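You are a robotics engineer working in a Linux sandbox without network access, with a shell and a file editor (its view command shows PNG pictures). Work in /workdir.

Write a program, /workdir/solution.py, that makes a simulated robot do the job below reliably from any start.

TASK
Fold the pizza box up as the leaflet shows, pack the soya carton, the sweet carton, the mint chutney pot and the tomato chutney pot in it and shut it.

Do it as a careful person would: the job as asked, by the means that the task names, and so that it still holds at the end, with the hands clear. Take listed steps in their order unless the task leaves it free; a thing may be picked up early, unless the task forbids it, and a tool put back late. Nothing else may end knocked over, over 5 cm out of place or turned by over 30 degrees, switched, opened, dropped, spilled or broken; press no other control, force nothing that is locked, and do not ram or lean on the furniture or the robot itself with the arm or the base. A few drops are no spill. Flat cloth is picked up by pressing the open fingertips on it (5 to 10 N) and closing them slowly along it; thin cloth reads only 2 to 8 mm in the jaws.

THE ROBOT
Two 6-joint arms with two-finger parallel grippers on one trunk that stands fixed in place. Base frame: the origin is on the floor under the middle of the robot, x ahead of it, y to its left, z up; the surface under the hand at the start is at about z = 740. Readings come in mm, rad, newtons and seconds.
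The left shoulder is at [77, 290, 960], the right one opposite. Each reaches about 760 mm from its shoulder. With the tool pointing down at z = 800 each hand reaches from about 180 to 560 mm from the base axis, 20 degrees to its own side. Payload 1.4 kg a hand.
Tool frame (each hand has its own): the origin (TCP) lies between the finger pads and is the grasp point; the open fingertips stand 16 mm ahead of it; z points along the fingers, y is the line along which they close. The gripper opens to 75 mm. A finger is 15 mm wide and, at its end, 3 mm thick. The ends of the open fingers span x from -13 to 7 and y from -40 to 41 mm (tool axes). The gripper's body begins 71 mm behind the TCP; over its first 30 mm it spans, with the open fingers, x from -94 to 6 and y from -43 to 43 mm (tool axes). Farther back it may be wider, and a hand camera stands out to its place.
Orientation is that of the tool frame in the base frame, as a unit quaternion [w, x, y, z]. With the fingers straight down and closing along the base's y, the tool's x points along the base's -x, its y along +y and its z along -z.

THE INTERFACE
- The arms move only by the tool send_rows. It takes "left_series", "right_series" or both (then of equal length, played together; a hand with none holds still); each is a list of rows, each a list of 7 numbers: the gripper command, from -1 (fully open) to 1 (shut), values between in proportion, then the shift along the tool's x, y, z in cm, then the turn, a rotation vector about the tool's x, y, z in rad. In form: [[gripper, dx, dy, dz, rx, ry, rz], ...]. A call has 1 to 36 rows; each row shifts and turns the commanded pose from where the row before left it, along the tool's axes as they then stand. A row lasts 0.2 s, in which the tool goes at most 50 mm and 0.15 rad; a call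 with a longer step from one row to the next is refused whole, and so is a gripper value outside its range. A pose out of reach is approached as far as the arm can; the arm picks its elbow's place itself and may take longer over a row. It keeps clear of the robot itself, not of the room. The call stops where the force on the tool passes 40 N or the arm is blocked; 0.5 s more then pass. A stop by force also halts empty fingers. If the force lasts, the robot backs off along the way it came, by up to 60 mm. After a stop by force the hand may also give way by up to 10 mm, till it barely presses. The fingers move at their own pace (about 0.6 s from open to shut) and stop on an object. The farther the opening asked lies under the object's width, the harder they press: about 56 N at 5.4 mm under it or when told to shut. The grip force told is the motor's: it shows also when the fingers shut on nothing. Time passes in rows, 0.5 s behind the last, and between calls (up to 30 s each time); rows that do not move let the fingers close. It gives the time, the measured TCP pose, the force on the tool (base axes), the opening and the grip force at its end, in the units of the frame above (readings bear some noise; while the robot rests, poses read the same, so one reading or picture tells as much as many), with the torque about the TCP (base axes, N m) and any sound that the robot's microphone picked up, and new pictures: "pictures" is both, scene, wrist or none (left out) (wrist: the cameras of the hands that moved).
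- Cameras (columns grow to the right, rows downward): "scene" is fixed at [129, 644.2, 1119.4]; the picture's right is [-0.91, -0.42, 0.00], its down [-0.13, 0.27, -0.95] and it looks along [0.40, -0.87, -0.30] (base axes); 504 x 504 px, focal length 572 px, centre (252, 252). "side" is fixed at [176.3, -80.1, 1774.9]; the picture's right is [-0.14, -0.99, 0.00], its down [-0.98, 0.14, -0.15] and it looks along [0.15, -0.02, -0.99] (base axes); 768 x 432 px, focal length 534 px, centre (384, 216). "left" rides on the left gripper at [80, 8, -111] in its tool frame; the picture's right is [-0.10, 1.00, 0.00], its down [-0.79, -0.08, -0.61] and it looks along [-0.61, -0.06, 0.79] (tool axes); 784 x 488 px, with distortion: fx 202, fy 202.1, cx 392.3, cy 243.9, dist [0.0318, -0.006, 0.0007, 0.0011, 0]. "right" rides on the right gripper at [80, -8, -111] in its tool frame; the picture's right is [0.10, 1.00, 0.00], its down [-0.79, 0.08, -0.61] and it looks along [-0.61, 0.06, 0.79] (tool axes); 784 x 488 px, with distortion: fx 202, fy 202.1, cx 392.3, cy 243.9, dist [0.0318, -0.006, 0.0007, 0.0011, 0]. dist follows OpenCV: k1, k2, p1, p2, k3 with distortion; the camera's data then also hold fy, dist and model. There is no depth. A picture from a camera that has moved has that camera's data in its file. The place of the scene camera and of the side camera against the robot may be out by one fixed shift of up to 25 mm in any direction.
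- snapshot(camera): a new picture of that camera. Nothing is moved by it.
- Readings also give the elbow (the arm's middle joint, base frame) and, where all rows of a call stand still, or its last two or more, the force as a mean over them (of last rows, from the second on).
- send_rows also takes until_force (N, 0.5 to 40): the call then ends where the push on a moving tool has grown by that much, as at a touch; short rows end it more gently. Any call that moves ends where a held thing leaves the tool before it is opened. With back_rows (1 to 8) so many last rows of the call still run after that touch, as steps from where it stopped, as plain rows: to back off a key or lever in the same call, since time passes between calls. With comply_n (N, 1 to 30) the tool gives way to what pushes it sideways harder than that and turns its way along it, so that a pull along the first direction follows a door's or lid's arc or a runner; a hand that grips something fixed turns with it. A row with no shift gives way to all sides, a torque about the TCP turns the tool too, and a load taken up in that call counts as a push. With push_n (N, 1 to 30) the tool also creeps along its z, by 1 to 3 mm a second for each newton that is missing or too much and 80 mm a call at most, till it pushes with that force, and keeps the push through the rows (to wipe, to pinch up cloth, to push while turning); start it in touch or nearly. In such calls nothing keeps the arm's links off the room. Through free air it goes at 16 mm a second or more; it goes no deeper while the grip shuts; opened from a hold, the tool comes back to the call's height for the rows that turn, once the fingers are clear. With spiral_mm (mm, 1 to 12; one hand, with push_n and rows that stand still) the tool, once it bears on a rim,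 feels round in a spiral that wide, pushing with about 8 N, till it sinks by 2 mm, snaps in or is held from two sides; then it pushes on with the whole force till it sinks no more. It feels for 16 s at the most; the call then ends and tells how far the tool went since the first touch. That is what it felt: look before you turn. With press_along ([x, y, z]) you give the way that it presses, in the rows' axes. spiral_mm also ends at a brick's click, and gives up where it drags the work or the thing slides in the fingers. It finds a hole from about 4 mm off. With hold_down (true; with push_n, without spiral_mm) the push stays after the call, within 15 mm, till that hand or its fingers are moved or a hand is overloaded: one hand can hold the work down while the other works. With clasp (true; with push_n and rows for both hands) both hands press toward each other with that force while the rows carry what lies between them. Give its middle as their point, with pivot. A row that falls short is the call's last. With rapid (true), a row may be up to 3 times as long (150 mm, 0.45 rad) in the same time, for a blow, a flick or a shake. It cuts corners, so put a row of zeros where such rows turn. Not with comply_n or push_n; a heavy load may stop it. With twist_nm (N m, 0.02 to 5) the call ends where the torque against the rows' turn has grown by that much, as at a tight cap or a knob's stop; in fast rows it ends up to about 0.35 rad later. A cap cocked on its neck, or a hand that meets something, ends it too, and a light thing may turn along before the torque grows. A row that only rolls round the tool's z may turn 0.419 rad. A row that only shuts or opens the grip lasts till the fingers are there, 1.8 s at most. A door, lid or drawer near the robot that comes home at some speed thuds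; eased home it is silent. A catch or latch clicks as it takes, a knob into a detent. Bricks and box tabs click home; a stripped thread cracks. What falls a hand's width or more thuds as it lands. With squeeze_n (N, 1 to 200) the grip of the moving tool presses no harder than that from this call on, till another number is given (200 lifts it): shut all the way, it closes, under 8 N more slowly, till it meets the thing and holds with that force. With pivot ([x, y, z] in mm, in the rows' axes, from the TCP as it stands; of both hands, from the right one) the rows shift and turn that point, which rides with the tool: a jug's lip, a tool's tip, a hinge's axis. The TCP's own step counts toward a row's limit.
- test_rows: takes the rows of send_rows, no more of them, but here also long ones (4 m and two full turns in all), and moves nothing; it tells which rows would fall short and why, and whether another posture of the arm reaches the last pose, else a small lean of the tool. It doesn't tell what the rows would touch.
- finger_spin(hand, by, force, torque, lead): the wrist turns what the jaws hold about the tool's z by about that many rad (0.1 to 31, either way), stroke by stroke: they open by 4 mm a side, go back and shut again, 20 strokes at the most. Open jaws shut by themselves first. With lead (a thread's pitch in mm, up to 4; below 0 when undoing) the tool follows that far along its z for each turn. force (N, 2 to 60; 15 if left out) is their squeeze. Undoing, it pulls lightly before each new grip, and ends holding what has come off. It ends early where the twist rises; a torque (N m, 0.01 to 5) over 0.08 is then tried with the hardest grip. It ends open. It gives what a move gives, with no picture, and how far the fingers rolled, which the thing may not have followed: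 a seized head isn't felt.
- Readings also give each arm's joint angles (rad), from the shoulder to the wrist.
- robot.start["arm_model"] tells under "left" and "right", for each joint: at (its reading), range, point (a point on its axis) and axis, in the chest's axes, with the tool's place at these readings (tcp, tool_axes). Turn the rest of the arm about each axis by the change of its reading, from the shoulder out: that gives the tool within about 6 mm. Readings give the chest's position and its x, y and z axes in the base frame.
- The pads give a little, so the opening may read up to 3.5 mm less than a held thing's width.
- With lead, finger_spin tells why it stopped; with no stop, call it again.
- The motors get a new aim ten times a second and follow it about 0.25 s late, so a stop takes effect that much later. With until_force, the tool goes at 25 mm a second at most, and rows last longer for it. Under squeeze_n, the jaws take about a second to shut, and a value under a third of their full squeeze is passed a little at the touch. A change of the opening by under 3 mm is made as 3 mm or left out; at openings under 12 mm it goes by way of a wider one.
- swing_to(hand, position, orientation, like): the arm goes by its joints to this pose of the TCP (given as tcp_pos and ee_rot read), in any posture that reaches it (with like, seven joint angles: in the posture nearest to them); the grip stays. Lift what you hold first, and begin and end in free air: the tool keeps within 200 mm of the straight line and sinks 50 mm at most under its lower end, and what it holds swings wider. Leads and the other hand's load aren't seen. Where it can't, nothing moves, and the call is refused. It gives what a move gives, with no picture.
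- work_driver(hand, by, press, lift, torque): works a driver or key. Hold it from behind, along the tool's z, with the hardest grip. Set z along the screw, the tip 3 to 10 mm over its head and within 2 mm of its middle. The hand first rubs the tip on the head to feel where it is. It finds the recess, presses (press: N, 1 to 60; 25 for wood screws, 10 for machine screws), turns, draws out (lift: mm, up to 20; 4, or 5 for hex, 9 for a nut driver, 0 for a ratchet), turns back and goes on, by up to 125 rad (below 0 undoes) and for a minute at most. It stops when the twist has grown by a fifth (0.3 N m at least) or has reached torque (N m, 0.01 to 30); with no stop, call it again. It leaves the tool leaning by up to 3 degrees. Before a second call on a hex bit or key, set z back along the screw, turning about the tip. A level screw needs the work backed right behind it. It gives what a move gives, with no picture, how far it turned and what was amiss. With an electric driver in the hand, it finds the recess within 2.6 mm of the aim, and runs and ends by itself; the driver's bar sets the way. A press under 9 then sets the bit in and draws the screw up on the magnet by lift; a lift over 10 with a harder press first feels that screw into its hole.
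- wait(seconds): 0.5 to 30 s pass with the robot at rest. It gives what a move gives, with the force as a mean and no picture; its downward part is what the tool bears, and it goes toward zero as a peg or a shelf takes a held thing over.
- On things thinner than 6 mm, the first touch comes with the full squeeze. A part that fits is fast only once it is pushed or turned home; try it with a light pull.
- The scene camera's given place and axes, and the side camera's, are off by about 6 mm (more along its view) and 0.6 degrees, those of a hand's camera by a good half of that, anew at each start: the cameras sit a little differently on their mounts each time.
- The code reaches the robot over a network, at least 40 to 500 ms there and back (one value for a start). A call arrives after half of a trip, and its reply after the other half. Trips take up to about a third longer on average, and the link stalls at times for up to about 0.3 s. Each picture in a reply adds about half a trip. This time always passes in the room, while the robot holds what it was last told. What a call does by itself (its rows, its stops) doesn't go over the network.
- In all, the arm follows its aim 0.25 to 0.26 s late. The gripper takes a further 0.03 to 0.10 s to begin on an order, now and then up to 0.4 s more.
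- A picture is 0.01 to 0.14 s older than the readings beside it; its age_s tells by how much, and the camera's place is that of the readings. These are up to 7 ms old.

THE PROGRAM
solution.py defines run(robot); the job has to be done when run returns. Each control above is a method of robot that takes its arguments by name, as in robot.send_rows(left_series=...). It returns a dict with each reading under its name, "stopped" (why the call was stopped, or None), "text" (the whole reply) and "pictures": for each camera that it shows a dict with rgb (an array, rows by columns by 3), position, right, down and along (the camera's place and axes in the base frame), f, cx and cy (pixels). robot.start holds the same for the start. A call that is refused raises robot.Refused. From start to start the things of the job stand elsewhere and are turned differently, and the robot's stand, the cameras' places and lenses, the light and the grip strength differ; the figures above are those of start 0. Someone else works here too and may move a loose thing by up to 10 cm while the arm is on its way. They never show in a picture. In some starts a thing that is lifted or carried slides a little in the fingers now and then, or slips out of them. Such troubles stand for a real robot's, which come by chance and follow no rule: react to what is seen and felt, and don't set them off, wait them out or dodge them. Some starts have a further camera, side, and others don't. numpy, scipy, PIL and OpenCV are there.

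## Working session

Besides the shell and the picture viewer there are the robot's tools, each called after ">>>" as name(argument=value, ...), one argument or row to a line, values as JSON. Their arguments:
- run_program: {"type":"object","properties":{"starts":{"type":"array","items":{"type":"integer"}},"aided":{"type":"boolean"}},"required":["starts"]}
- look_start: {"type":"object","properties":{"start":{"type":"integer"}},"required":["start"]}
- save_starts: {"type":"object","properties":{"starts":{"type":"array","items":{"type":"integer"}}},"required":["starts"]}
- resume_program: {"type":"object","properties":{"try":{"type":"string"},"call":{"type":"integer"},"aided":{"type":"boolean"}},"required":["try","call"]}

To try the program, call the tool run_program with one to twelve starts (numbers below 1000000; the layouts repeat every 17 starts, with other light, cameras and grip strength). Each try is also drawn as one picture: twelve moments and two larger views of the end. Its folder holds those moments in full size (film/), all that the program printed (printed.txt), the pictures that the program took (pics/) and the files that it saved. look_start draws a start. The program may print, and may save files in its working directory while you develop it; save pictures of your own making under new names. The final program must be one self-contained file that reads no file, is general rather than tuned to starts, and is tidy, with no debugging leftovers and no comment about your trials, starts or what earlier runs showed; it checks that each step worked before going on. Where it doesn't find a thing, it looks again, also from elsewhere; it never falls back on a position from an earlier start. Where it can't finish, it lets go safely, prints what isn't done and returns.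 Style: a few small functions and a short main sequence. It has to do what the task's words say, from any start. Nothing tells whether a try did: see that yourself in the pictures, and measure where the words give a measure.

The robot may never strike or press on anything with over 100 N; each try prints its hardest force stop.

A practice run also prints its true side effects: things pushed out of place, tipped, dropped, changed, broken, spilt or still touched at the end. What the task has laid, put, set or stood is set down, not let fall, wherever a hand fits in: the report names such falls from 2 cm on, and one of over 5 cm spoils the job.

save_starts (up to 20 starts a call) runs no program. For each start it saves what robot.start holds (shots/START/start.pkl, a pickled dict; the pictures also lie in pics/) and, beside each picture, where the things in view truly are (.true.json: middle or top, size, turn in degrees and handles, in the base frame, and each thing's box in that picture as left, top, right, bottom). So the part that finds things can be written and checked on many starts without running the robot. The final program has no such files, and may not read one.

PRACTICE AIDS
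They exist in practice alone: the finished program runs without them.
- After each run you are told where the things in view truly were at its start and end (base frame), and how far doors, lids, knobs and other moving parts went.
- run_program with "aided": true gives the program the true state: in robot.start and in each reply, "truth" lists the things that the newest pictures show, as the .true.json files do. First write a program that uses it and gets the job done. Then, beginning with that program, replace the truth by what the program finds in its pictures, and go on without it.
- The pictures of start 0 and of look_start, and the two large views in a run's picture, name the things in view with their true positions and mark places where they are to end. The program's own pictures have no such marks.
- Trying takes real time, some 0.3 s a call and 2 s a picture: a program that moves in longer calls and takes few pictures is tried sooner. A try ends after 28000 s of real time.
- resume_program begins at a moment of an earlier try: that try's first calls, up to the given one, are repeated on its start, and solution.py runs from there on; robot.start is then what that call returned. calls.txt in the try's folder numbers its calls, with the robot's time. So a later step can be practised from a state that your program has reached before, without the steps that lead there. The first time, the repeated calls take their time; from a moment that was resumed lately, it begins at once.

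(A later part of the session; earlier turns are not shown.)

>>> run_program(
  starts=[13,1,14,8,0,4,6,11,12],
  aided=true,
)

```text
start 13: the program ran to its end; ended at 1128 s after 498 calls; force stops 0; side effects: none; picture: runs/084_start13/film.png
truly, at the start (base frame, mm): pizza box middle [392.0, -180.0, 741.0], turned -172.0 degrees; soya carton middle [381.0, 186.0, 764.0], turned -101.0 degrees; pizza box inside top [393.0, -182.0, 743.0], turned -172.0 degrees; sweet carton middle [459.0, 171.0, 760.0], turned -101.0 degrees; mint chutney pot middle [231.0, 216.0, 763.0], turned -101.0 degrees; tomato chutney pot middle [305.0, 201.0, 763.0], turned -101.0 degrees; snack board middle [344.0, 194.0, 744.0], turned -101.0 degrees; pizza box right front ear middle [266.0, -79.0, 741.0], turned to -0.0 degrees (shut 90.0, open 0.0); pizza box right side middle [282.0, -195.0, 741.0], turned to 0.0 degrees (shut 90.0, open 0.0); pizza box inner wall middle [369.0, -9.0, 741.0], turned to 0.0 degrees (shut 90.0, open 0.0); pizza box front wall middle [376.0, -64.0, 741.0], turned to -0.0 degrees (shut 90.0, open 0.0); pizza box wall top middle [373.0, -36.0, 741.0], turned to -0.0 degrees (shut 90.0, open 0.0); pizza box right back ear middle [298.0, -310.0, 741.0], turned to 0.0 degrees (shut 90.0, open 0.0); pizza box left front ear middle [487.0, -48.0, 741.0], turned to -0.0 degrees (shut 90.0, open 0.0); pizza box back wall middle [408.0, -296.0, 741.0], turned to -0.0 degrees (shut 90.0, open 0.0); pizza box left side middle [503.0, -165.0, 741.0], turned to 0.0 degrees (shut 90.0, open 0.0)
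truly, at the end (base frame, mm): pizza box middle [376.0, -99.0, 741.0], turned -175.0 degrees; soya carton middle [419.0, -120.0, 759.0], turned -85.0 degrees; pizza box inside top [376.0, -100.0, 743.0], turned -175.0 degrees; sweet carton middle [340.0, -147.0, 755.0], turned 5.0 degrees; mint chutney pot middle [231.0, 216.0, 763.0], turned -101.0 degrees; tomato chutney pot middle [305.0, 201.0, 763.0], turned -101.0 degrees; snack board middle [344.0, 194.0, 744.0], turned -101.0 degrees; pizza box lid flap middle [400.0, -386.0, 851.0], turned to 87.9 degrees (shut 90.0, open 0.0); pizza box right lid wing middle [309.0, -317.0, 816.0], turned to 82.4 degrees (shut 90.0, open 0.0); pizza box right front ear middle [311.0, -15.0, 767.0], turned to 89.6 degrees (shut 90.0, open 0.0); pizza box lid middle [394.0, -314.0, 797.0], turned to -1.0 degrees (shut 90.0, open 0.0); pizza box front wall middle [368.0, -7.0, 767.0], turned to 89.4 degrees (shut 90.0, open 0.0); pizza box wall top middle [368.0, -10.0, 792.0], turned to 89.8 degrees (shut 90.0, open 0.0); pizza box inner wall middle [368.0, -14.0, 767.0], turned to 89.4 degrees (shut 90.0, open 0.0); pizza box left lid wing middle [475.0, -303.0, 816.0], turned to 90.9 degrees (shut 90.0, open 0.0); pizza box left front ear middle [425.0, -6.0, 767.0], turned to 89.6 degrees (shut 90.0, open 0.0)
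truly, parts that move: pizza box right front ear turns from 90 (shut) to 0 (open) degrees: -0 at the start, -13.9 to 154.3 on the way, 89.6 at the end; pizza box right side turns from 90 (shut) to 0 (open) degrees: 0 at the start, 0 to 141.4 on the way, 89.2 at the end; pizza box inner wall turns from 90 (shut) to 0 (open) degrees: 0 at the start, 0 to 107.8 on the way, 89.4 at the end; pizza box front wall turns from 90 (shut) to 0 (open) degrees: -0 at the start, -0 to 90.7 on the way, 89.4 at the end; pizza box wall top turns from 90 (shut) to 0 (open) degrees: -0 at the start, -0 to 98.4 on the way, 89.8 at the end; pizza box right back ear turns from 90 (shut) to 0 (open) degrees: 0 at the start, -13.9 to 160.8 on the way, 86.5 at the end; pizza box left front ear turns from 90 (shut) to 0 (open) degrees: -0 at the start, -15 to 171.5 on the way, 89.6 at the end; pizza box back wall turns from 90 (shut) to 0 (open) degrees: -0 at the start, -1.3 to 24.6 on the way, 24.6 at the end

start 1: the program ran to its end; ended at 1129 s after 564 calls; force stops 1, the hardest at 40 N; side effects: none; picture: runs/084_start1/film.png
truly, at the start (base frame, mm): pizza box middle [392.0, -124.0, 741.0], turned -151.0 degrees; soya carton middle [434.0, 197.0, 764.0], turned -94.0 degrees; pizza box inside top [393.0, -125.0, 743.0], turned -151.0 degrees; sweet carton middle [513.0, 191.0, 760.0], turned -94.0 degrees; mint chutney pot middle [281.0, 206.0, 763.0], turned -94.0 degrees; tomato chutney pot middle [356.0, 202.0, 763.0], turned -94.0 degrees; pizza box right front ear middle [238.0, -76.0, 741.0], turned to -0.0 degrees (shut 90.0, open 0.0); pizza box front wall middle [336.0, -22.0, 741.0], turned to -0.0 degrees (shut 90.0, open 0.0);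 pizza box wall top middle [322.0, 3.0, 741.0], turned to 0.0 degrees (shut 90.0, open 0.0); pizza box inner wall middle [308.0, 27.0, 741.0], turned to 0.0 degrees (shut 90.0, open 0.0); snack board middle [396.0, 199.0, 744.0], turned -94.0 degrees; pizza box right side middle [295.0, -178.0, 741.0], turned to -0.0 degrees (shut 90.0, open 0.0); pizza box left front ear middle [433.0, 33.0, 741.0], turned to -0.0 degrees (shut 90.0, open 0.0); pizza box left side middle [490.0, -70.0, 741.0], turned to 0.0 degrees (shut 90.0, open 0.0); pizza box right back ear middle [352.0, -280.0, 741.0], turned to 0.0 degrees (shut 90.0, open 0.0); pizza box back wall middle [449.0, -226.0, 741.0], turned to -0.0 degrees (shut 90.0, open 0.0)
truly, at the end (base frame, mm): pizza box middle [366.0, -101.0, 741.0], turned -174.0 degrees; soya carton middle [407.0, -121.0, 759.0], turned -84.0 degrees; pizza box inside top [366.0, -102.0, 743.0], turned -174.0 degrees; sweet carton middle [329.0, -152.0, 755.0], turned 5.0 degrees; mint chutney pot middle [349.0, -65.0, 758.0], turned 0.0 degrees; tomato chutney pot middle [320.0, -101.0, 758.0], turned -147.0 degrees; pizza box right lid wing middle [291.0, -189.0, 863.0], turned to 87.0 degrees (shut 90.0, open 0.0); pizza box lid middle [375.0, -200.0, 865.0], turned to 52.6 degrees (shut 90.0, open 0.0); pizza box lid flap middle [371.0, -158.0, 943.0], turned to 89.3 degrees (shut 90.0, open 0.0); pizza box right back ear middle [316.0, -196.0, 767.0], turned to 86.7 degrees (shut 90.0, open 0.0); pizza box back wall middle [376.0, -207.0, 761.0], turned to 52.2 degrees (shut 90.0, open 0.0); pizza box left lid wing middle [455.0, -173.0, 863.0], turned to 90.0 degrees (shut 90.0, open 0.0); snack board middle [397.0, 199.0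, 744.0], turned -94.0 degrees; pizza box left back ear middle [433.0, -184.0, 767.0], turned to 86.8 degrees (shut 90.0, open 0.0); pizza box right side middle [279.0, -109.0, 767.0], turned to 89.3 degrees (shut 90.0, open 0.0); pizza box left side middle [452.0, -92.0, 767.0], turned to 89.3 degrees (shut 90.0, open 0.0)
truly, parts that move: pizza box right front ear turns from 90 (shut) to 0 (open) degrees: -0 at the start, -4.5 to 158 on the way, 89.6 at the end; pizza box front wall turns from 90 (shut) to 0 (open) degrees: -0 at the start, -0 to 90.8 on the way, 89.4 at the end; pizza box wall top turns from 90 (shut) to 0 (open) degrees: 0 at the start, 0 to 98.5 on the way, 89.3 at the end; pizza box inner wall turns from 90 (shut) to 0 (open) degrees: 0 at the start, 0 to 108.8 on the way, 89.8 at the end; pizza box right side turns from 90 (shut) to 0 (open) degrees: -0 at the start, -0 to 137 on the way, 89.3 at the end; pizza box left front ear turns from 90 (shut) to 0 (open) degrees: -0 at the start, -16.2 to 170.1 on the way, 89.6 at the end; pizza box left side turns from 90 (shut) to 0 (open) degrees: 0 at the start, 0 to 142.2 on the way, 89.3 at the end; pizza box right back ear turns from 90 (shut) to 0 (open) degrees: 0 at the start, -4.5 to 158.8 on the way, 86.7 at the end

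start 14: the program ran to its end; ended at 1122 s after 480 calls; force stops 7, the hardest at 307 N; side effects: checked towel was pushed out of place; snack box lid is still touched; snack box back is still touched; picture: runs/084_start14/film.png
truly, at the start (base frame, mm): pizza box middle [427.0, -91.0, 742.0], turned -151.0 degrees; soya carton middle [456.0, 227.0, 764.0], turned -108.0 degrees; pizza box inside top [427.0, -92.0, 743.0], turned -151.0 degrees; sweet carton middle [531.0, 202.0, 760.0], turned -108.0 degrees; mint chutney pot middle [310.0, 275.0, 763.0], turned -108.0 degrees; tomato chutney pot middle [382.0, 252.0, 763.0], turned -108.0 degrees; pizza box right front ear middle [272.0, -43.0, 742.0], turned to 0.0 degrees (shut 90.0, open 0.0); snack board middle [420.0, 239.0, 744.0], turned -108.0 degrees; pizza box right side middle [329.0, -146.0, 742.0], turned to 0.1 degrees (shut 90.0, open 0.0); pizza box front wall middle [369.0, 11.0, 742.0], turned to -0.0 degrees (shut 90.0, open 0.0); pizza box wall top middle [355.0, 36.0, 742.0], turned to 0.0 degrees (shut 90.0, open 0.0); pizza box inner wall middle [342.0, 60.0, 742.0], turned to 0.0 degrees (shut 90.0, open 0.0); pizza box right back ear middle [386.0, -247.0, 742.0], turned to -0.0 degrees (shut 90.0, open 0.0); pizza box left front ear middle [466.0, 66.0, 742.0], turned to -0.0 degrees (shut 90.0, open 0.0); pizza box back wall middle [484.0, -193.0, 742.0], turned to 0.6 degrees (shut 90.0, open 0.0); pizza box left side middle [524.0, -36.0, 742.0], turned to -0.0 degrees (shut 90.0, open 0.0)
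truly, at the end (base frame, mm): pizza box middle [401.0, -216.0, 819.0], turned -172.0 degrees; soya carton middle [456.0, 227.0, 764.0], turned -108.0 degrees; pizza box inside top [401.0, -217.0, 822.0], turned -172.0 degrees; sweet carton middle [531.0, 202.0, 760.0], turned -108.0 degrees; mint chutney pot middle [310.0, 275.0, 763.0], turned -108.0 degrees; tomato chutney pot middle [382.0, 252.0, 763.0], turned -108.0 degrees; pizza box back wall middle [413.0, -303.0, 896.0], turned to -7.3 degrees (shut 90.0, open 0.0); pizza box left back ear middle [466.0, -256.0, 899.0], turned to 87.3 degrees (shut 90.0, open 0.0); pizza box lid middle [416.0, -329.0, 824.0], turned to -122.0 degrees (shut 90.0, open 0.0); pizza box right back ear middle [350.0, -275.0, 900.0], turned to 80.5 degrees (shut 90.0, open 0.0); pizza box left lid wing middle [502.0, -337.0, 822.0], turned to 84.2 degrees (shut 90.0, open 0.0); pizza box left side middle [485.0, -188.0, 838.0], turned to 88.7 degrees (shut 90.0, open 0.0); pizza box right lid wing middle [329.0, -358.0, 822.0], turned to 64.6 degrees (shut 90.0, open 0.0); pizza box right side middle [313.0, -211.0, 838.0], turned to 91.1 degrees (shut 90.0, open 0.0); towel middle [568.0, -330.0, 754.0], its own corners [[646.0, -384.0, 743.0], [521.0, -480.0, 743.0], [568.0, -435.0, 746.0], [643.0, -192.0, 741.0]], 33% lying open; pizza box lid flap middle [417.0, -337.0, 718.0], turned to 6.8 degrees (shut 90.0, open 0.0)
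truly, parts that move: pizza box right front ear turns from 90 (shut) to 0 (open) degrees: 0 at the start, -0.8 to 155.1 on the way, 89.6 at the end; pizza box right side turns from 90 (shut) to 0 (open) degrees: 0.1 at the start, 0.1 to 134.6 on the way, 91.1 at the end; pizza box front wall turns from 90 (shut) to 0 (open) degrees: -0 at the start, -0 to 90.9 on the way, 89.5 at the end; pizza box wall top turns from 90 (shut) to 0 (open) degrees: 0 at the start, -0.1 to 97.5 on the way, 81.5 at the end; pizza box inner wall turns from 90 (shut) to 0 (open) degrees: 0 at the start, 0 to 108.8 on the way, 97.6 at the end; pizza box right back ear turns from 90 (shut) to 0 (open) degrees: -0 at the start, -1 to 161.4 on the way, 80.5 at the end; pizza box left front ear turns from 90 (shut) to 0 (open) degrees: -0 at the start, -14.4 to 172 on the way, 89.9 at the end; pizza box back wall turns from 90 (shut) to 0 (open) degrees: 0.6 at the start, -12.3 to 4.3 on the way, -7.3 at the end

start 8: the program ran to its end; ended at 1427 s after 711 calls; force stops 5, the hardest at 72 N; side effects: checked towel was pushed out of place; snack box lid is still touched; snack box left dust is still touched; checked towel is still touched; picture: runs/084_start8/film.png
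truly, at the start (base frame, mm): pizza box middle [426.0, -42.0, 742.0], turned -135.0 degrees; soya carton middle [509.0, 363.0, 764.0], turned -18.0 degrees; pizza box inside top [427.0, -44.0, 743.0], turned -135.0 degrees; sweet carton middle [534.0, 438.0, 760.0], turned -18.0 degrees; mint chutney pot middle [461.0, 218.0, 763.0], turned -19.0 degrees; tomato chutney pot middle [484.0, 289.0, 763.0], turned -18.0 degrees; pizza box right front ear middle [264.0, -39.0, 742.0], turned to 0.0 degrees (shut 90.0, open 0.0); pizza box front wall middle [343.0, 40.0, 742.0], turned to 0.0 degrees (shut 90.0, open 0.0); pizza box wall top middle [323.0, 60.0, 742.0], turned to 0.0 degrees (shut 90.0, open 0.0); pizza box inner wall middle [303.0, 80.0, 742.0], turned to 0.0 degrees (shut 90.0, open 0.0); pizza box right side middle [347.0, -122.0, 741.0], turned to 0.0 degrees (shut 90.0, open 0.0); pizza box left front ear middle [421.0, 119.0, 742.0], turned to 0.0 degrees (shut 90.0, open 0.0); pizza box left side middle [504.0, 37.0, 742.0], turned to -0.0 degrees (shut 90.0, open 0.0); pizza box right back ear middle [429.0, -203.0, 742.0], turned to 0.1 degrees (shut 90.0, open 0.0); snack board middle [497.0, 327.0, 744.0], turned -18.0 degrees; pizza box back wall middle [508.0, -125.0, 742.0], turned to 0.1 degrees (shut 90.0, open 0.0)
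truly, at the end (base frame, mm): pizza box middle [382.0, -99.0, 760.0], turned 173.0 degrees; soya carton middle [509.0, 363.0, 764.0], turned -18.0 degrees; pizza box inside top [382.0, -101.0, 761.0], turned 173.0 degrees; sweet carton middle [534.0, 438.0, 760.0], turned -18.0 degrees; mint chutney pot middle [461.0, 218.0, 763.0], turned -19.0 degrees; tomato chutney pot middle [484.0, 289.0, 763.0], turned -18.0 degrees; pizza box left lid wing middle [455.0, -340.0, 741.0], turned to 0.0 degrees (shut 90.0, open 0.0); pizza box back wall middle [368.0, -213.0, 741.0], turned to 11.6 degrees (shut 90.0, open 0.0); pizza box lid middle [354.0, -324.0, 741.0], turned to 0.0 degrees (shut 90.0, open 0.0); towel middle [506.0, -445.0, 751.0], its own corners [[651.0, -421.0, 748.0], [473.0, -561.0, 741.0], [479.0, -531.0, 742.0], [561.0, -305.0, 741.0]], 42% lying open; pizza box right back ear middle [312.0, -186.0, 766.0], turned to 82.4 degrees (shut 90.0, open 0.0); pizza box left back ear middle [429.0, -198.0, 766.0], turned to 87.4 degrees (shut 90.0, open 0.0); pizza box right lid wing middle [253.0, -314.0, 742.0], turned to 0.7 degrees (shut 90.0, open 0.0); pizza box lid flap middle [341.0, -430.0, 743.0], turned to 4.9 degrees (shut 90.0, open 0.0); pizza box right side middle [295.0, -93.0, 785.0], turned to 89.0 degrees (shut 90.0, open 0.0); pizza box left side middle [468.0, -115.0, 785.0], turned to 90.0 degrees (shut 90.0, open 0.0)
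truly, parts that move: pizza box right front ear turns from 90 (shut) to 0 (open) degrees: 0 at the start, -11.2 to 156.4 on the way, 89.6 at the end; pizza box front wall turns from 90 (shut) to 0 (open) degrees: 0 at the start, 0 to 90.8 on the way, 89.4 at the end; pizza box wall top turns from 90 (shut) to 0 (open) degrees: 0 at the start, 0 to 98.1 on the way, 89.3 at the end; pizza box inner wall turns from 90 (shut) to 0 (open) degrees: 0 at the start, 0 to 107.9 on the way, 89.9 at the end; pizza box right side turns from 90 (shut) to 0 (open) degrees: 0 at the start, 0 to 140.1 on the way, 89 at the end; pizza box left front ear turns from 90 (shut) to 0 (open) degrees: 0 at the start, -10.5 to 172 on the way, 89.6 at the end; pizza box left side turns from 90 (shut) to 0 (open) degrees: -0 at the start, -0.3 to 139.9 on the way, 90 at the end; pizza box right back ear turns from 90 (shut) to 0 (open) degrees: 0.1 at the start, -11.2 to 159.7 on the way, 82.4 at the end

start 0: the program ran to its end; ended at 742 s after 358 calls; force stops 1, the hardest at 40 N; side effects: none; picture: runs/084_start0/film.png
truly, at the start (base frame, mm): pizza box middle [365.0, -182.0, 741.0], turned -157.0 degrees; soya carton middle [414.0, 111.0, 764.0], turned -84.0 degrees; pizza box inside top [366.0, -183.0, 743.0], turned -157.0 degrees; sweet carton middle [493.0, 119.0, 760.0], turned -84.0 degrees; mint chutney pot middle [262.0, 96.0, 763.0], turned -84.0 degrees; tomato chutney pot middle [337.0, 103.0, 763.0], turned -84.0 degrees; pizza box front wall middle [320.0, -74.0, 741.0], turned to -0.0 degrees (shut 90.0, open 0.0); pizza box right side middle [262.0, -225.0, 741.0], turned to 0.0 degrees (shut 90.0, open 0.0); pizza box left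 side middle [468.0, -139.0, 742.0], turned to -0.0 degrees (shut 90.0, open 0.0); pizza box wall top middle [309.0, -48.0, 741.0], turned to 0.0 degrees (shut 90.0, open 0.0); pizza box back wall middle [410.0, -289.0, 742.0], turned to 0.3 degrees (shut 90.0, open 0.0); pizza box right front ear middle [217.0, -116.0, 742.0], turned to 0.0 degrees (shut 90.0, open 0.0); pizza box left front ear middle [423.0, -30.0, 742.0], turned to -0.0 degrees (shut 90.0, open 0.0); pizza box inner wall middle [299.0, -22.0, 741.0], turned to 0.0 degrees (shut 90.0, open 0.0); pizza box right back ear middle [307.0, -332.0, 742.0], turned to 0.0 degrees (shut 90.0, open 0.0); pizza box left back ear middle [513.0, -246.0, 741.0], turned to 0.0 degrees (shut 90.0, open 0.0)
truly, at the end (base frame, mm): pizza box middle [360.0, -92.0, 741.0], turned -174.0 degrees; soya carton middle [414.0, 111.0, 764.0], turned -84.0 degrees; pizza box inside top [360.0, -94.0, 743.0], turned -174.0 degrees; sweet carton middle [493.0, 119.0, 760.0], turned -84.0 degrees; mint chutney pot middle [262.0, 96.0, 763.0], turned -84.0 degrees; tomato chutney pot middle [337.0, 103.0, 763.0], turned -84.0 degrees; pizza box wall top middle [351.0, -4.0, 792.0], turned to 89.5 degrees (shut 90.0, open 0.0); pizza box right front ear middle [294.0, -11.0, 767.0], turned to 89.6 degrees (shut 90.0, open 0.0); pizza box inner wall middle [351.0, -8.0, 767.0], turned to 89.7 degrees (shut 90.0, open 0.0); pizza box front wall middle [350.0, -1.0, 767.0], turned to 89.4 degrees (shut 90.0, open 0.0); pizza box right side middle [274.0, -102.0, 767.0], turned to 89.2 degrees (shut 90.0, open 0.0); pizza box left front ear middle [408.0, 1.0, 767.0], turned to 89.6 degrees (shut 90.0, open 0.0); snack board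 middle [377.0, 107.0, 744.0], turned -84.0 degrees; pizza box left side middle [446.0, -83.0, 767.0], turned to 89.2 degrees (shut 90.0, open 0.0); pizza box right back ear middle [311.0, -189.0, 767.0], turned to 84.3 degrees (shut 90.0, open 0.0); pizza box left back ear middle [429.0, -179.0, 767.0], turned to 80.4 degrees (shut 90.0, open 0.0)
truly, parts that move: pizza box front wall turns from 90 (shut) to 0 (open) degrees: -0 at the start, -0 to 90.9 on the way, 89.4 at the end; pizza box right side turns from 90 (shut) to 0 (open) degrees: 0 at the start, 0 to 137.5 on the way, 89.2 at the end; pizza box left side turns from 90 (shut) to 0 (open) degrees: -0 at the start, -0 to 142.1 on the way, 89.2 at the end; pizza box wall top turns from 90 (shut) to 0 (open) degrees: 0 at the start, 0 to 98.7 on the way, 89.5 at the end; pizza box back wall turns from 90 (shut) to 0 (open) degrees: 0.3 at the start, -0.5 to 1.4 on the way, -0.1 at the end; pizza box right front ear turns from 90 (shut) to 0 (open) degrees: 0 at the start, -5.2 to 159.5 on the way, 89.6 at the end; pizza box left front ear turns from 90 (shut) to 0 (open) degrees: -0 at the start, -15.5 to 171.5 on the way, 89.6 at the end; pizza box inner wall turns from 90 (shut) to 0 (open) degrees: 0 at the start, 0 to 109.5 on the way, 89.7 at the end

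start 4: the program ran to its end; ended at 1500 s after 730 calls; force stops 0; side effects: none; picture: runs/084_start4/film.png
truly, at the start (base frame, mm): pizza box middle [415.0, -174.0, 741.0], turned -176.0 degrees; soya carton middle [332.0, 220.0, 764.0], turned 2.0 degrees; pizza box inside top [415.0, -176.0, 743.0], turned -176.0 degrees; sweet carton middle [329.0, 299.0, 760.0], turned 2.0 degrees; mint chutney pot middle [339.0, 67.0, 763.0], turned 2.0 degrees; tomato chutney pot middle [336.0, 142.0, 763.0], turned 2.0 degrees; pizza box right front ear middle [296.0, -64.0, 741.0], turned to -0.0 degrees (shut 90.0, open 0.0); pizza box right side middle [304.0, -181.0, 741.0], turned to 0.0 degrees (shut 90.0, open 0.0); pizza box front wall middle [407.0, -57.0, 741.0], turned to -0.0 degrees (shut 90.0, open 0.0); pizza box wall top middle [405.0, -29.0, 741.0], turned to -0.0 degrees (shut 90.0, open 0.0); pizza box inner wall middle [404.0, -1.0, 741.0], turned to 0.0 degrees (shut 90.0, open 0.0); snack board middle [334.0, 182.0, 744.0], turned 2.0 degrees; pizza box right back ear middle [312.0, -297.0, 741.0], turned to 0.0 degrees (shut 90.0, open 0.0); pizza box left front ear middle [519.0, -49.0, 741.0], turned to -0.0 degrees (shut 90.0, open 0.0); pizza box back wall middle [423.0, -290.0, 741.0], turned to -0.0 degrees (shut 90.0, open 0.0); pizza box left side middle [527.0, -166.0, 741.0], turned to 0.0 degrees (shut 90.0, open 0.0)
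truly, at the end (base frame, mm): pizza box middle [374.0, -106.0, 741.0], turned -180.0 degrees; soya carton middle [413.0, -129.0, 759.0], turned -90.0 degrees; pizza box inside top [374.0, -107.0, 743.0], turned -180.0 degrees; sweet carton middle [337.0, -151.0, 755.0], turned 0.0 degrees; mint chutney pot middle [366.0, -70.0, 758.0], turned 94.0 degrees; tomato chutney pot middle [325.0, -103.0, 758.0], turned -17.0 degrees; pizza box right back ear middle [315.0, -194.0, 767.0], turned to 90.0 degrees (shut 90.0, open 0.0); snack board middle [334.0, 182.0, 744.0], turned 2.0 degrees; pizza box back wall middle [374.0, -197.0, 767.0], turned to 90.4 degrees (shut 90.0, open 0.0); pizza box left back ear middle [432.0, -194.0, 767.0], turned to 90.0 degrees (shut 90.0, open 0.0); pizza box right lid wing middle [291.0, -108.0, 769.0], turned to 87.9 degrees (shut 90.0, open 0.0); pizza box right side middle [287.0, -106.0, 767.0], turned to 89.4 degrees (shut 90.0, open 0.0); pizza box lid middle [374.0, -110.0, 788.0], turned to 91.7 degrees (shut 90.0, open 0.0); pizza box left lid wing middle [456.0, -108.0, 769.0], turned to 87.9 degrees (shut 90.0, open 0.0); pizza box left side middle [460.0, -106.0, 767.0], turned to 89.6 degrees (shut 90.0, open 0.0)
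truly, parts that move: pizza box right front ear turns from 90 (shut) to 0 (open) degrees: -0 at the start, -17.1 to 158.7 on the way, 89.6 at the end; pizza box right side turns from 90 (shut) to 0 (open) degrees: 0 at the start, 0 to 142.6 on the way, 89.4 at the end; pizza box front wall turns from 90 (shut) to 0 (open) degrees: -0 at the start, -0 to 90.7 on the way, 89.4 at the end; pizza box wall top turns from 90 (shut) to 0 (open) degrees: -0 at the start, -0 to 97.8 on the way, 89.3 at the end; pizza box inner wall turns from 90 (shut) to 0 (open) degrees: 0 at the start, 0 to 101.9 on the way, 89.8 at the end; pizza box right back ear turns from 90 (shut) to 0 (open) degrees: 0 at the start, -17 to 161.5 on the way, 90 at the end; pizza box left front ear turns from 90 (shut) to 0 (open) degrees: -0 at the start, -13.6 to 172 on the way, 89.6 at the end; pizza box back wall turns from 90 (shut) to 0 (open) degrees: -0 at the start, -1.6 to 90.4 on the way, 90.4 at the end

start 6: the program ran to its end; ended at 615 s after 294 calls; force stops 1, the hardest at 40 N; side effects: none; picture: runs/084_start6/film.png
truly, at the start (base frame, mm): pizza box middle [413.0, -58.0, 741.0], turned 172.0 degrees; soya carton middle [421.0, 239.0, 764.0], turned -88.0 degrees; pizza box inside top [413.0, -60.0, 743.0], turned 172.0 degrees; sweet carton middle [500.0, 241.0, 760.0], turned -88.0 degrees; mint chutney pot middle [268.0, 234.0, 763.0], turned -88.0 degrees; tomato chutney pot middle [343.0, 236.0, 763.0], turned -88.0 degrees; pizza box right side middle [303.0, -43.0, 741.0], turned to 0.0 degrees (shut 90.0, open 0.0); pizza box right front ear middle [319.0, 74.0, 741.0], turned to -0.0 degrees (shut 90.0, open 0.0); snack board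 middle [383.0, 237.0, 744.0], turned -88.0 degrees; pizza box right back ear middle [287.0, -158.0, 741.0], turned to 0.0 degrees (shut 90.0, open 0.0); pizza box front wall middle [430.0, 57.0, 741.0], turned to -0.0 degrees (shut 90.0, open 0.0); pizza box back wall middle [397.0, -174.0, 741.0], turned to -0.0 degrees (shut 90.0, open 0.0); pizza box wall top middle [434.0, 85.0, 741.0], turned to -0.0 degrees (shut 90.0, open 0.0); pizza box inner wall middle [438.0, 113.0, 741.0], turned to 0.0 degrees (shut 90.0, open 0.0); pizza box right lid wing middle [280.0, -273.0, 741.0], turned to 0.0 degrees (shut 90.0, open 0.0); pizza box left side middle [524.0, -74.0, 741.0], turned to 0.0 degrees (shut 90.0, open 0.0)
truly, at the end (base frame, mm): pizza box middle [380.0, -90.0, 742.0], turned -174.0 degrees; soya carton middle [421.0, 239.0, 764.0], turned -88.0 degrees; pizza box inside top [380.0, -91.0, 743.0], turned -174.0 degrees; sweet carton middle [500.0, 241.0, 760.0], turned -88.0 degrees; mint chutney pot middle [268.0, 234.0, 763.0], turned -88.0 degrees; tomato chutney pot middle [343.0, 236.0, 763.0], turned -88.0 degrees; pizza box right front ear middle [313.0, -8.0, 767.0], turned to 89.6 degrees (shut 90.0, open 0.0); pizza box wall top middle [371.0, -2.0, 792.0], turned to 90.0 degrees (shut 90.0, open 0.0); pizza box inner wall middle [371.0, -5.0, 767.0], turned to 89.2 degrees (shut 90.0, open 0.0); pizza box front wall middle [370.0, 2.0, 767.0], turned to 89.4 degrees (shut 90.0, open 0.0); pizza box right side middle [294.0, -99.0, 767.0], turned to 89.3 degrees (shut 90.0, open 0.0); pizza box left front ear middle [428.0, 5.0, 767.0], turned to 89.6 degrees (shut 90.0, open 0.0); pizza box left side middle [467.0, -80.0, 767.0], turned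 to 89.3 degrees (shut 90.0, open 0.0); pizza box right back ear middle [332.0, -188.0, 767.0], turned to 82.1 degrees (shut 90.0, open 0.0); pizza box left back ear middle [448.0, -170.0, 767.0], turned to 91.4 degrees (shut 90.0, open 0.0); pizza box back wall middle [393.0, -206.0, 742.0], turned to 0.0 degrees (shut 90.0, open 0.0)
truly, parts that move: pizza box right side turns from 90 (shut) to 0 (open) degrees: 0 at the start, 0 to 139.1 on the way, 89.3 at the end; pizza box right front ear turns from 90 (shut) to 0 (open) degrees: -0 at the start, -9.2 to 160.4 on the way, 89.6 at the end; pizza box right back ear turns from 90 (shut) to 0 (open) degrees: 0 at the start, -9.2 to 158.5 on the way, 82.1 at the end; pizza box front wall turns from 90 (shut) to 0 (open) degrees: -0 at the start, -0 to 91.1 on the way, 89.4 at the end; pizza box back wall turns from 90 (shut) to 0 (open) degrees: -0 at the start, -0.8 to 1.3 on the way, 0 at the end; pizza box wall top turns from 90 (shut) to 0 (open) degrees: -0 at the start, -0 to 98.2 on the way, 90 at the end; pizza box inner wall turns from 90 (shut) to 0 (open) degrees: 0 at the start, 0 to 109.7 on the way, 89.2 at the end; pizza box right lid wing turns from 90 (shut) to 0 (open) degrees: 0 at the start, 0 to 0 on the way, 0 at the end

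start 11: the program ran to its end; ended at 2322 s after 1313 calls; force stops 0; side effects: none; picture: runs/084_start11/film.png
truly, at the start (base frame, mm): pizza box middle [470.0, -152.0, 741.0], turned 162.0 degrees; soya carton middle [472.0, 148.0, 764.0], turned -75.0 degrees; pizza box inside top [469.0, -153.0, 743.0], turned 162.0 degrees; sweet carton middle [548.0, 168.0, 760.0], turned -75.0 degrees; mint chutney pot middle [324.0, 108.0, 763.0], turned -75.0 degrees; tomato chutney pot middle [397.0, 128.0, 763.0], turned -75.0 degrees; pizza box right side middle [364.0, -117.0, 741.0], turned to 0.0 degrees (shut 90.0, open 0.0); pizza box right back ear middle [328.0, -227.0, 741.0], turned to 0.0 degrees (shut 90.0, open 0.0); pizza box right front ear middle [400.0, -5.0, 741.0], turned to -0.0 degrees (shut 90.0, open 0.0); pizza box back wall middle [433.0, -263.0, 741.0], turned to -0.0 degrees (shut 90.0, open 0.0); pizza box right lid wing middle [301.0, -340.0, 741.0], turned to 0.0 degrees (shut 90.0, open 0.0); pizza box front wall middle [506.0, -41.0, 741.0], turned to -0.0 degrees (shut 90.0, open 0.0); pizza box wall top middle [515.0, -14.0, 741.0], turned to -0.0 degrees (shut 90.0, open 0.0); pizza box lid middle [398.0, -368.0, 741.0], turned to 0.0 degrees (shut 90.0, open 0.0); pizza box inner wall middle [524.0, 13.0, 741.0], turned to 0.0 degrees (shut 90.0, open 0.0); pizza box left side middle [576.0, -186.0, 741.0], turned to 0.0 degrees (shut 90.0, open 0.0)
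truly, at the end (base frame, mm): pizza box middle [377.0, -103.0, 742.0], turned -174.0 degrees; soya carton middle [472.0, 148.0, 764.0], turned -75.0 degrees; pizza box inside top [377.0, -104.0, 743.0], turned -174.0 degrees; sweet carton middle [548.0, 168.0, 760.0], turned -75.0 degrees; mint chutney pot middle [324.0, 108.0, 763.0], turned -75.0 degrees; tomato chutney pot middle [397.0, 128.0, 763.0], turned -75.0 degrees; pizza box right back ear middle [327.0, -200.0, 767.0], turned to 81.1 degrees (shut 90.0, open 0.0); pizza box back wall middle [388.0, -219.0, 742.0], turned to -0.0 degrees (shut 90.0, open 0.0); pizza box lid flap middle [408.0, -418.0, 762.0], turned to 83.2 degrees (shut 90.0, open 0.0); pizza box left lid wing middle [481.0, -325.0, 761.0], turned to 88.8 degrees (shut 90.0, open 0.0); pizza box lid middle [399.0, -330.0, 741.0], turned to 0.0 degrees (shut 90.0, open 0.0); pizza box right side middle [290.0, -111.0, 767.0], turned to 89.2 degrees (shut 90.0, open 0.0); pizza box left back ear middle [444.0, -182.0, 767.0], turned to 95.1 degrees (shut 90.0, open 0.0); pizza box right lid wing middle [315.0, -341.0, 761.0], turned to 83.0 degrees (shut 90.0, open 0.0); pizza box left side middle [463.0, -94.0, 767.0], turned to 89.2 degrees (shut 90.0, open 0.0); pizza box right front ear middle [311.0, -20.0, 767.0], turned to 89.6 degrees (shut 90.0, open 0.0)
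truly, parts that move: pizza box right side turns from 90 (shut) to 0 (open) degrees: 0 at the start, 0 to 142.4 on the way, 89.2 at the end; pizza box right back ear turns from 90 (shut) to 0 (open) degrees: 0 at the start, -16.4 to 158.2 on the way, 81.1 at the end; pizza box right front ear turns from 90 (shut) to 0 (open) degrees: -0 at the start, -16.4 to 161.3 on the way, 89.6 at the end; pizza box back wall turns from 90 (shut) to 0 (open) degrees: -0 at the start, -0.4 to 0.6 on the way, -0 at the end; pizza box right lid wing turns from 90 (shut) to 0 (open) degrees: 0 at the start, 0 to 156.2 on the way, 83 at the end; pizza box front wall turns from 90 (shut) to 0 (open) degrees: -0 at the start, -0 to 91 on the way, 89.4 at the end; pizza box wall top turns from 90 (shut) to 0 (open) degrees: -0 at the start, -0 to 98.5 on the way, 89.4 at the end; pizza box lid turns from 90 (shut) to 0 (open) degrees: 0 at the start, 0 to 0.1 on the way, 0 at the end

start 12: the program ran to its end; ended at 1144 s after 554 calls; force stops 0; side effects: none; picture: runs/084_start12/film.png
truly, at the start (base frame, mm): pizza box middle [515.0, -134.0, 741.0], turned 162.0 degrees; soya carton middle [425.0, 301.0, 764.0], turned 63.0 degrees; pizza box inside top [515.0, -136.0, 743.0], turned 162.0 degrees; sweet carton middle [355.0, 337.0, 760.0], turned 63.0 degrees; mint chutney pot middle [561.0, 231.0, 763.0], turned 63.0 degrees; tomato chutney pot middle [495.0, 265.0, 763.0], turned 63.0 degrees; pizza box right side middle [409.0, -100.0, 741.0], turned to 0.0 degrees (shut 90.0, open 0.0); pizza box right front ear middle [444.0, 12.0, 741.0], turned to -0.0 degrees (shut 90.0, open 0.0); pizza box right back ear middle [374.0, -211.0,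 741.0], turned to 0.0 degrees (shut 90.0, open 0.0); pizza box front wall middle [550.0, -23.0, 741.0], turned to -0.0 degrees (shut 90.0, open 0.0); pizza box wall top middle [559.0, 4.0, 741.0], turned to -0.0 degrees (shut 90.0, open 0.0); pizza box back wall middle [480.0, -245.0, 741.0], turned to -0.0 degrees (shut 90.0, open 0.0); pizza box right lid wing middle [349.0, -324.0, 741.0], turned to 0.0 degrees (shut 90.0, open 0.0); pizza box inner wall middle [567.0, 31.0, 741.0], turned to 0.0 degrees (shut 90.0, open 0.0); snack board middle [459.0, 284.0, 744.0], turned 63.0 degrees; pizza box lid middle [447.0, -352.0, 741.0], turned to 0.0 degrees (shut 90.0, open 0.0)
truly, at the end (base frame, mm): pizza box middle [367.0, -99.0, 741.0], turned -177.0 degrees; soya carton middle [437.0, 299.0, 764.0], turned 63.0 degrees; pizza box inside top [367.0, -101.0, 743.0], turned -177.0 degrees; sweet carton middle [355.0, 337.0, 760.0], turned 63.0 degrees; mint chutney pot middle [562.0, 231.0, 763.0], turned 63.0 degrees; tomato chutney pot middle [495.0, 265.0, 763.0], turned 63.0 degrees; snack board middle [459.0, 284.0, 744.0], turned 63.0 degrees; pizza box lid flap middle [381.0, -390.0, 847.0], turned to 84.3 degrees (shut 90.0, open 0.0); pizza box right lid wing middle [293.0, -316.0, 814.0], turned to 82.3 degrees (shut 90.0, open 0.0); pizza box lid middle [378.0, -317.0, 794.0], turned to -1.0 degrees (shut 90.0, open 0.0); pizza box left lid wing middle [459.0, -308.0, 814.0], turned to 90.7 degrees (shut 90.0, open 0.0); pizza box left front ear middle [420.0, -8.0, 767.0], turned to 89.6 degrees (shut 90.0, open 0.0); pizza box wall top middle [363.0, -11.0, 791.0], turned to 90.9 degrees (shut 90.0, open 0.0); pizza box front wall middle [363.0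, -7.0, 767.0], turned to 89.4 degrees (shut 90.0, open 0.0); pizza box inner wall middle [363.0, -15.0, 767.0], turned to 88.3 degrees (shut 90.0, open 0.0); pizza box right back ear middle [313.0, -192.0, 767.0], turned to 86.0 degrees (shut 90.0, open 0.0)
truly, parts that move: pizza box right side turns from 90 (shut) to 0 (open) degrees: 0 at the start, 0 to 141 on the way, 89.3 at the end; pizza box right front ear turns from 90 (shut) to 0 (open) degrees: -0 at the start, -13.2 to 150 on the way, 89.6 at the end; pizza box right back ear turns from 90 (shut) to 0 (open) degrees: 0 at the start, -13.2 to 161.8 on the way, 86 at the end; pizza box front wall turns from 90 (shut) to 0 (open) degrees: -0 at the start, -0 to 90.7 on the way, 89.4 at the end; pizza box wall top turns from 90 (shut) to 0 (open) degrees: -0 at the start, -0 to 98.6 on the way, 90.9 at the end; pizza box back wall turns from 90 (shut) to 0 (open) degrees: -0 at the start, -1.8 to 23.4 on the way, 23.4 at the end; pizza box right lid wing turns from 90 (shut) to 0 (open) degrees: 0 at the start, 0 to 156.9 on the way, 82.3 at the end; pizza box inner wall turns from 90 (shut) to 0 (open) degrees: 0 at the start, 0 to 110.2 on the way, 88.3 at the end
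```

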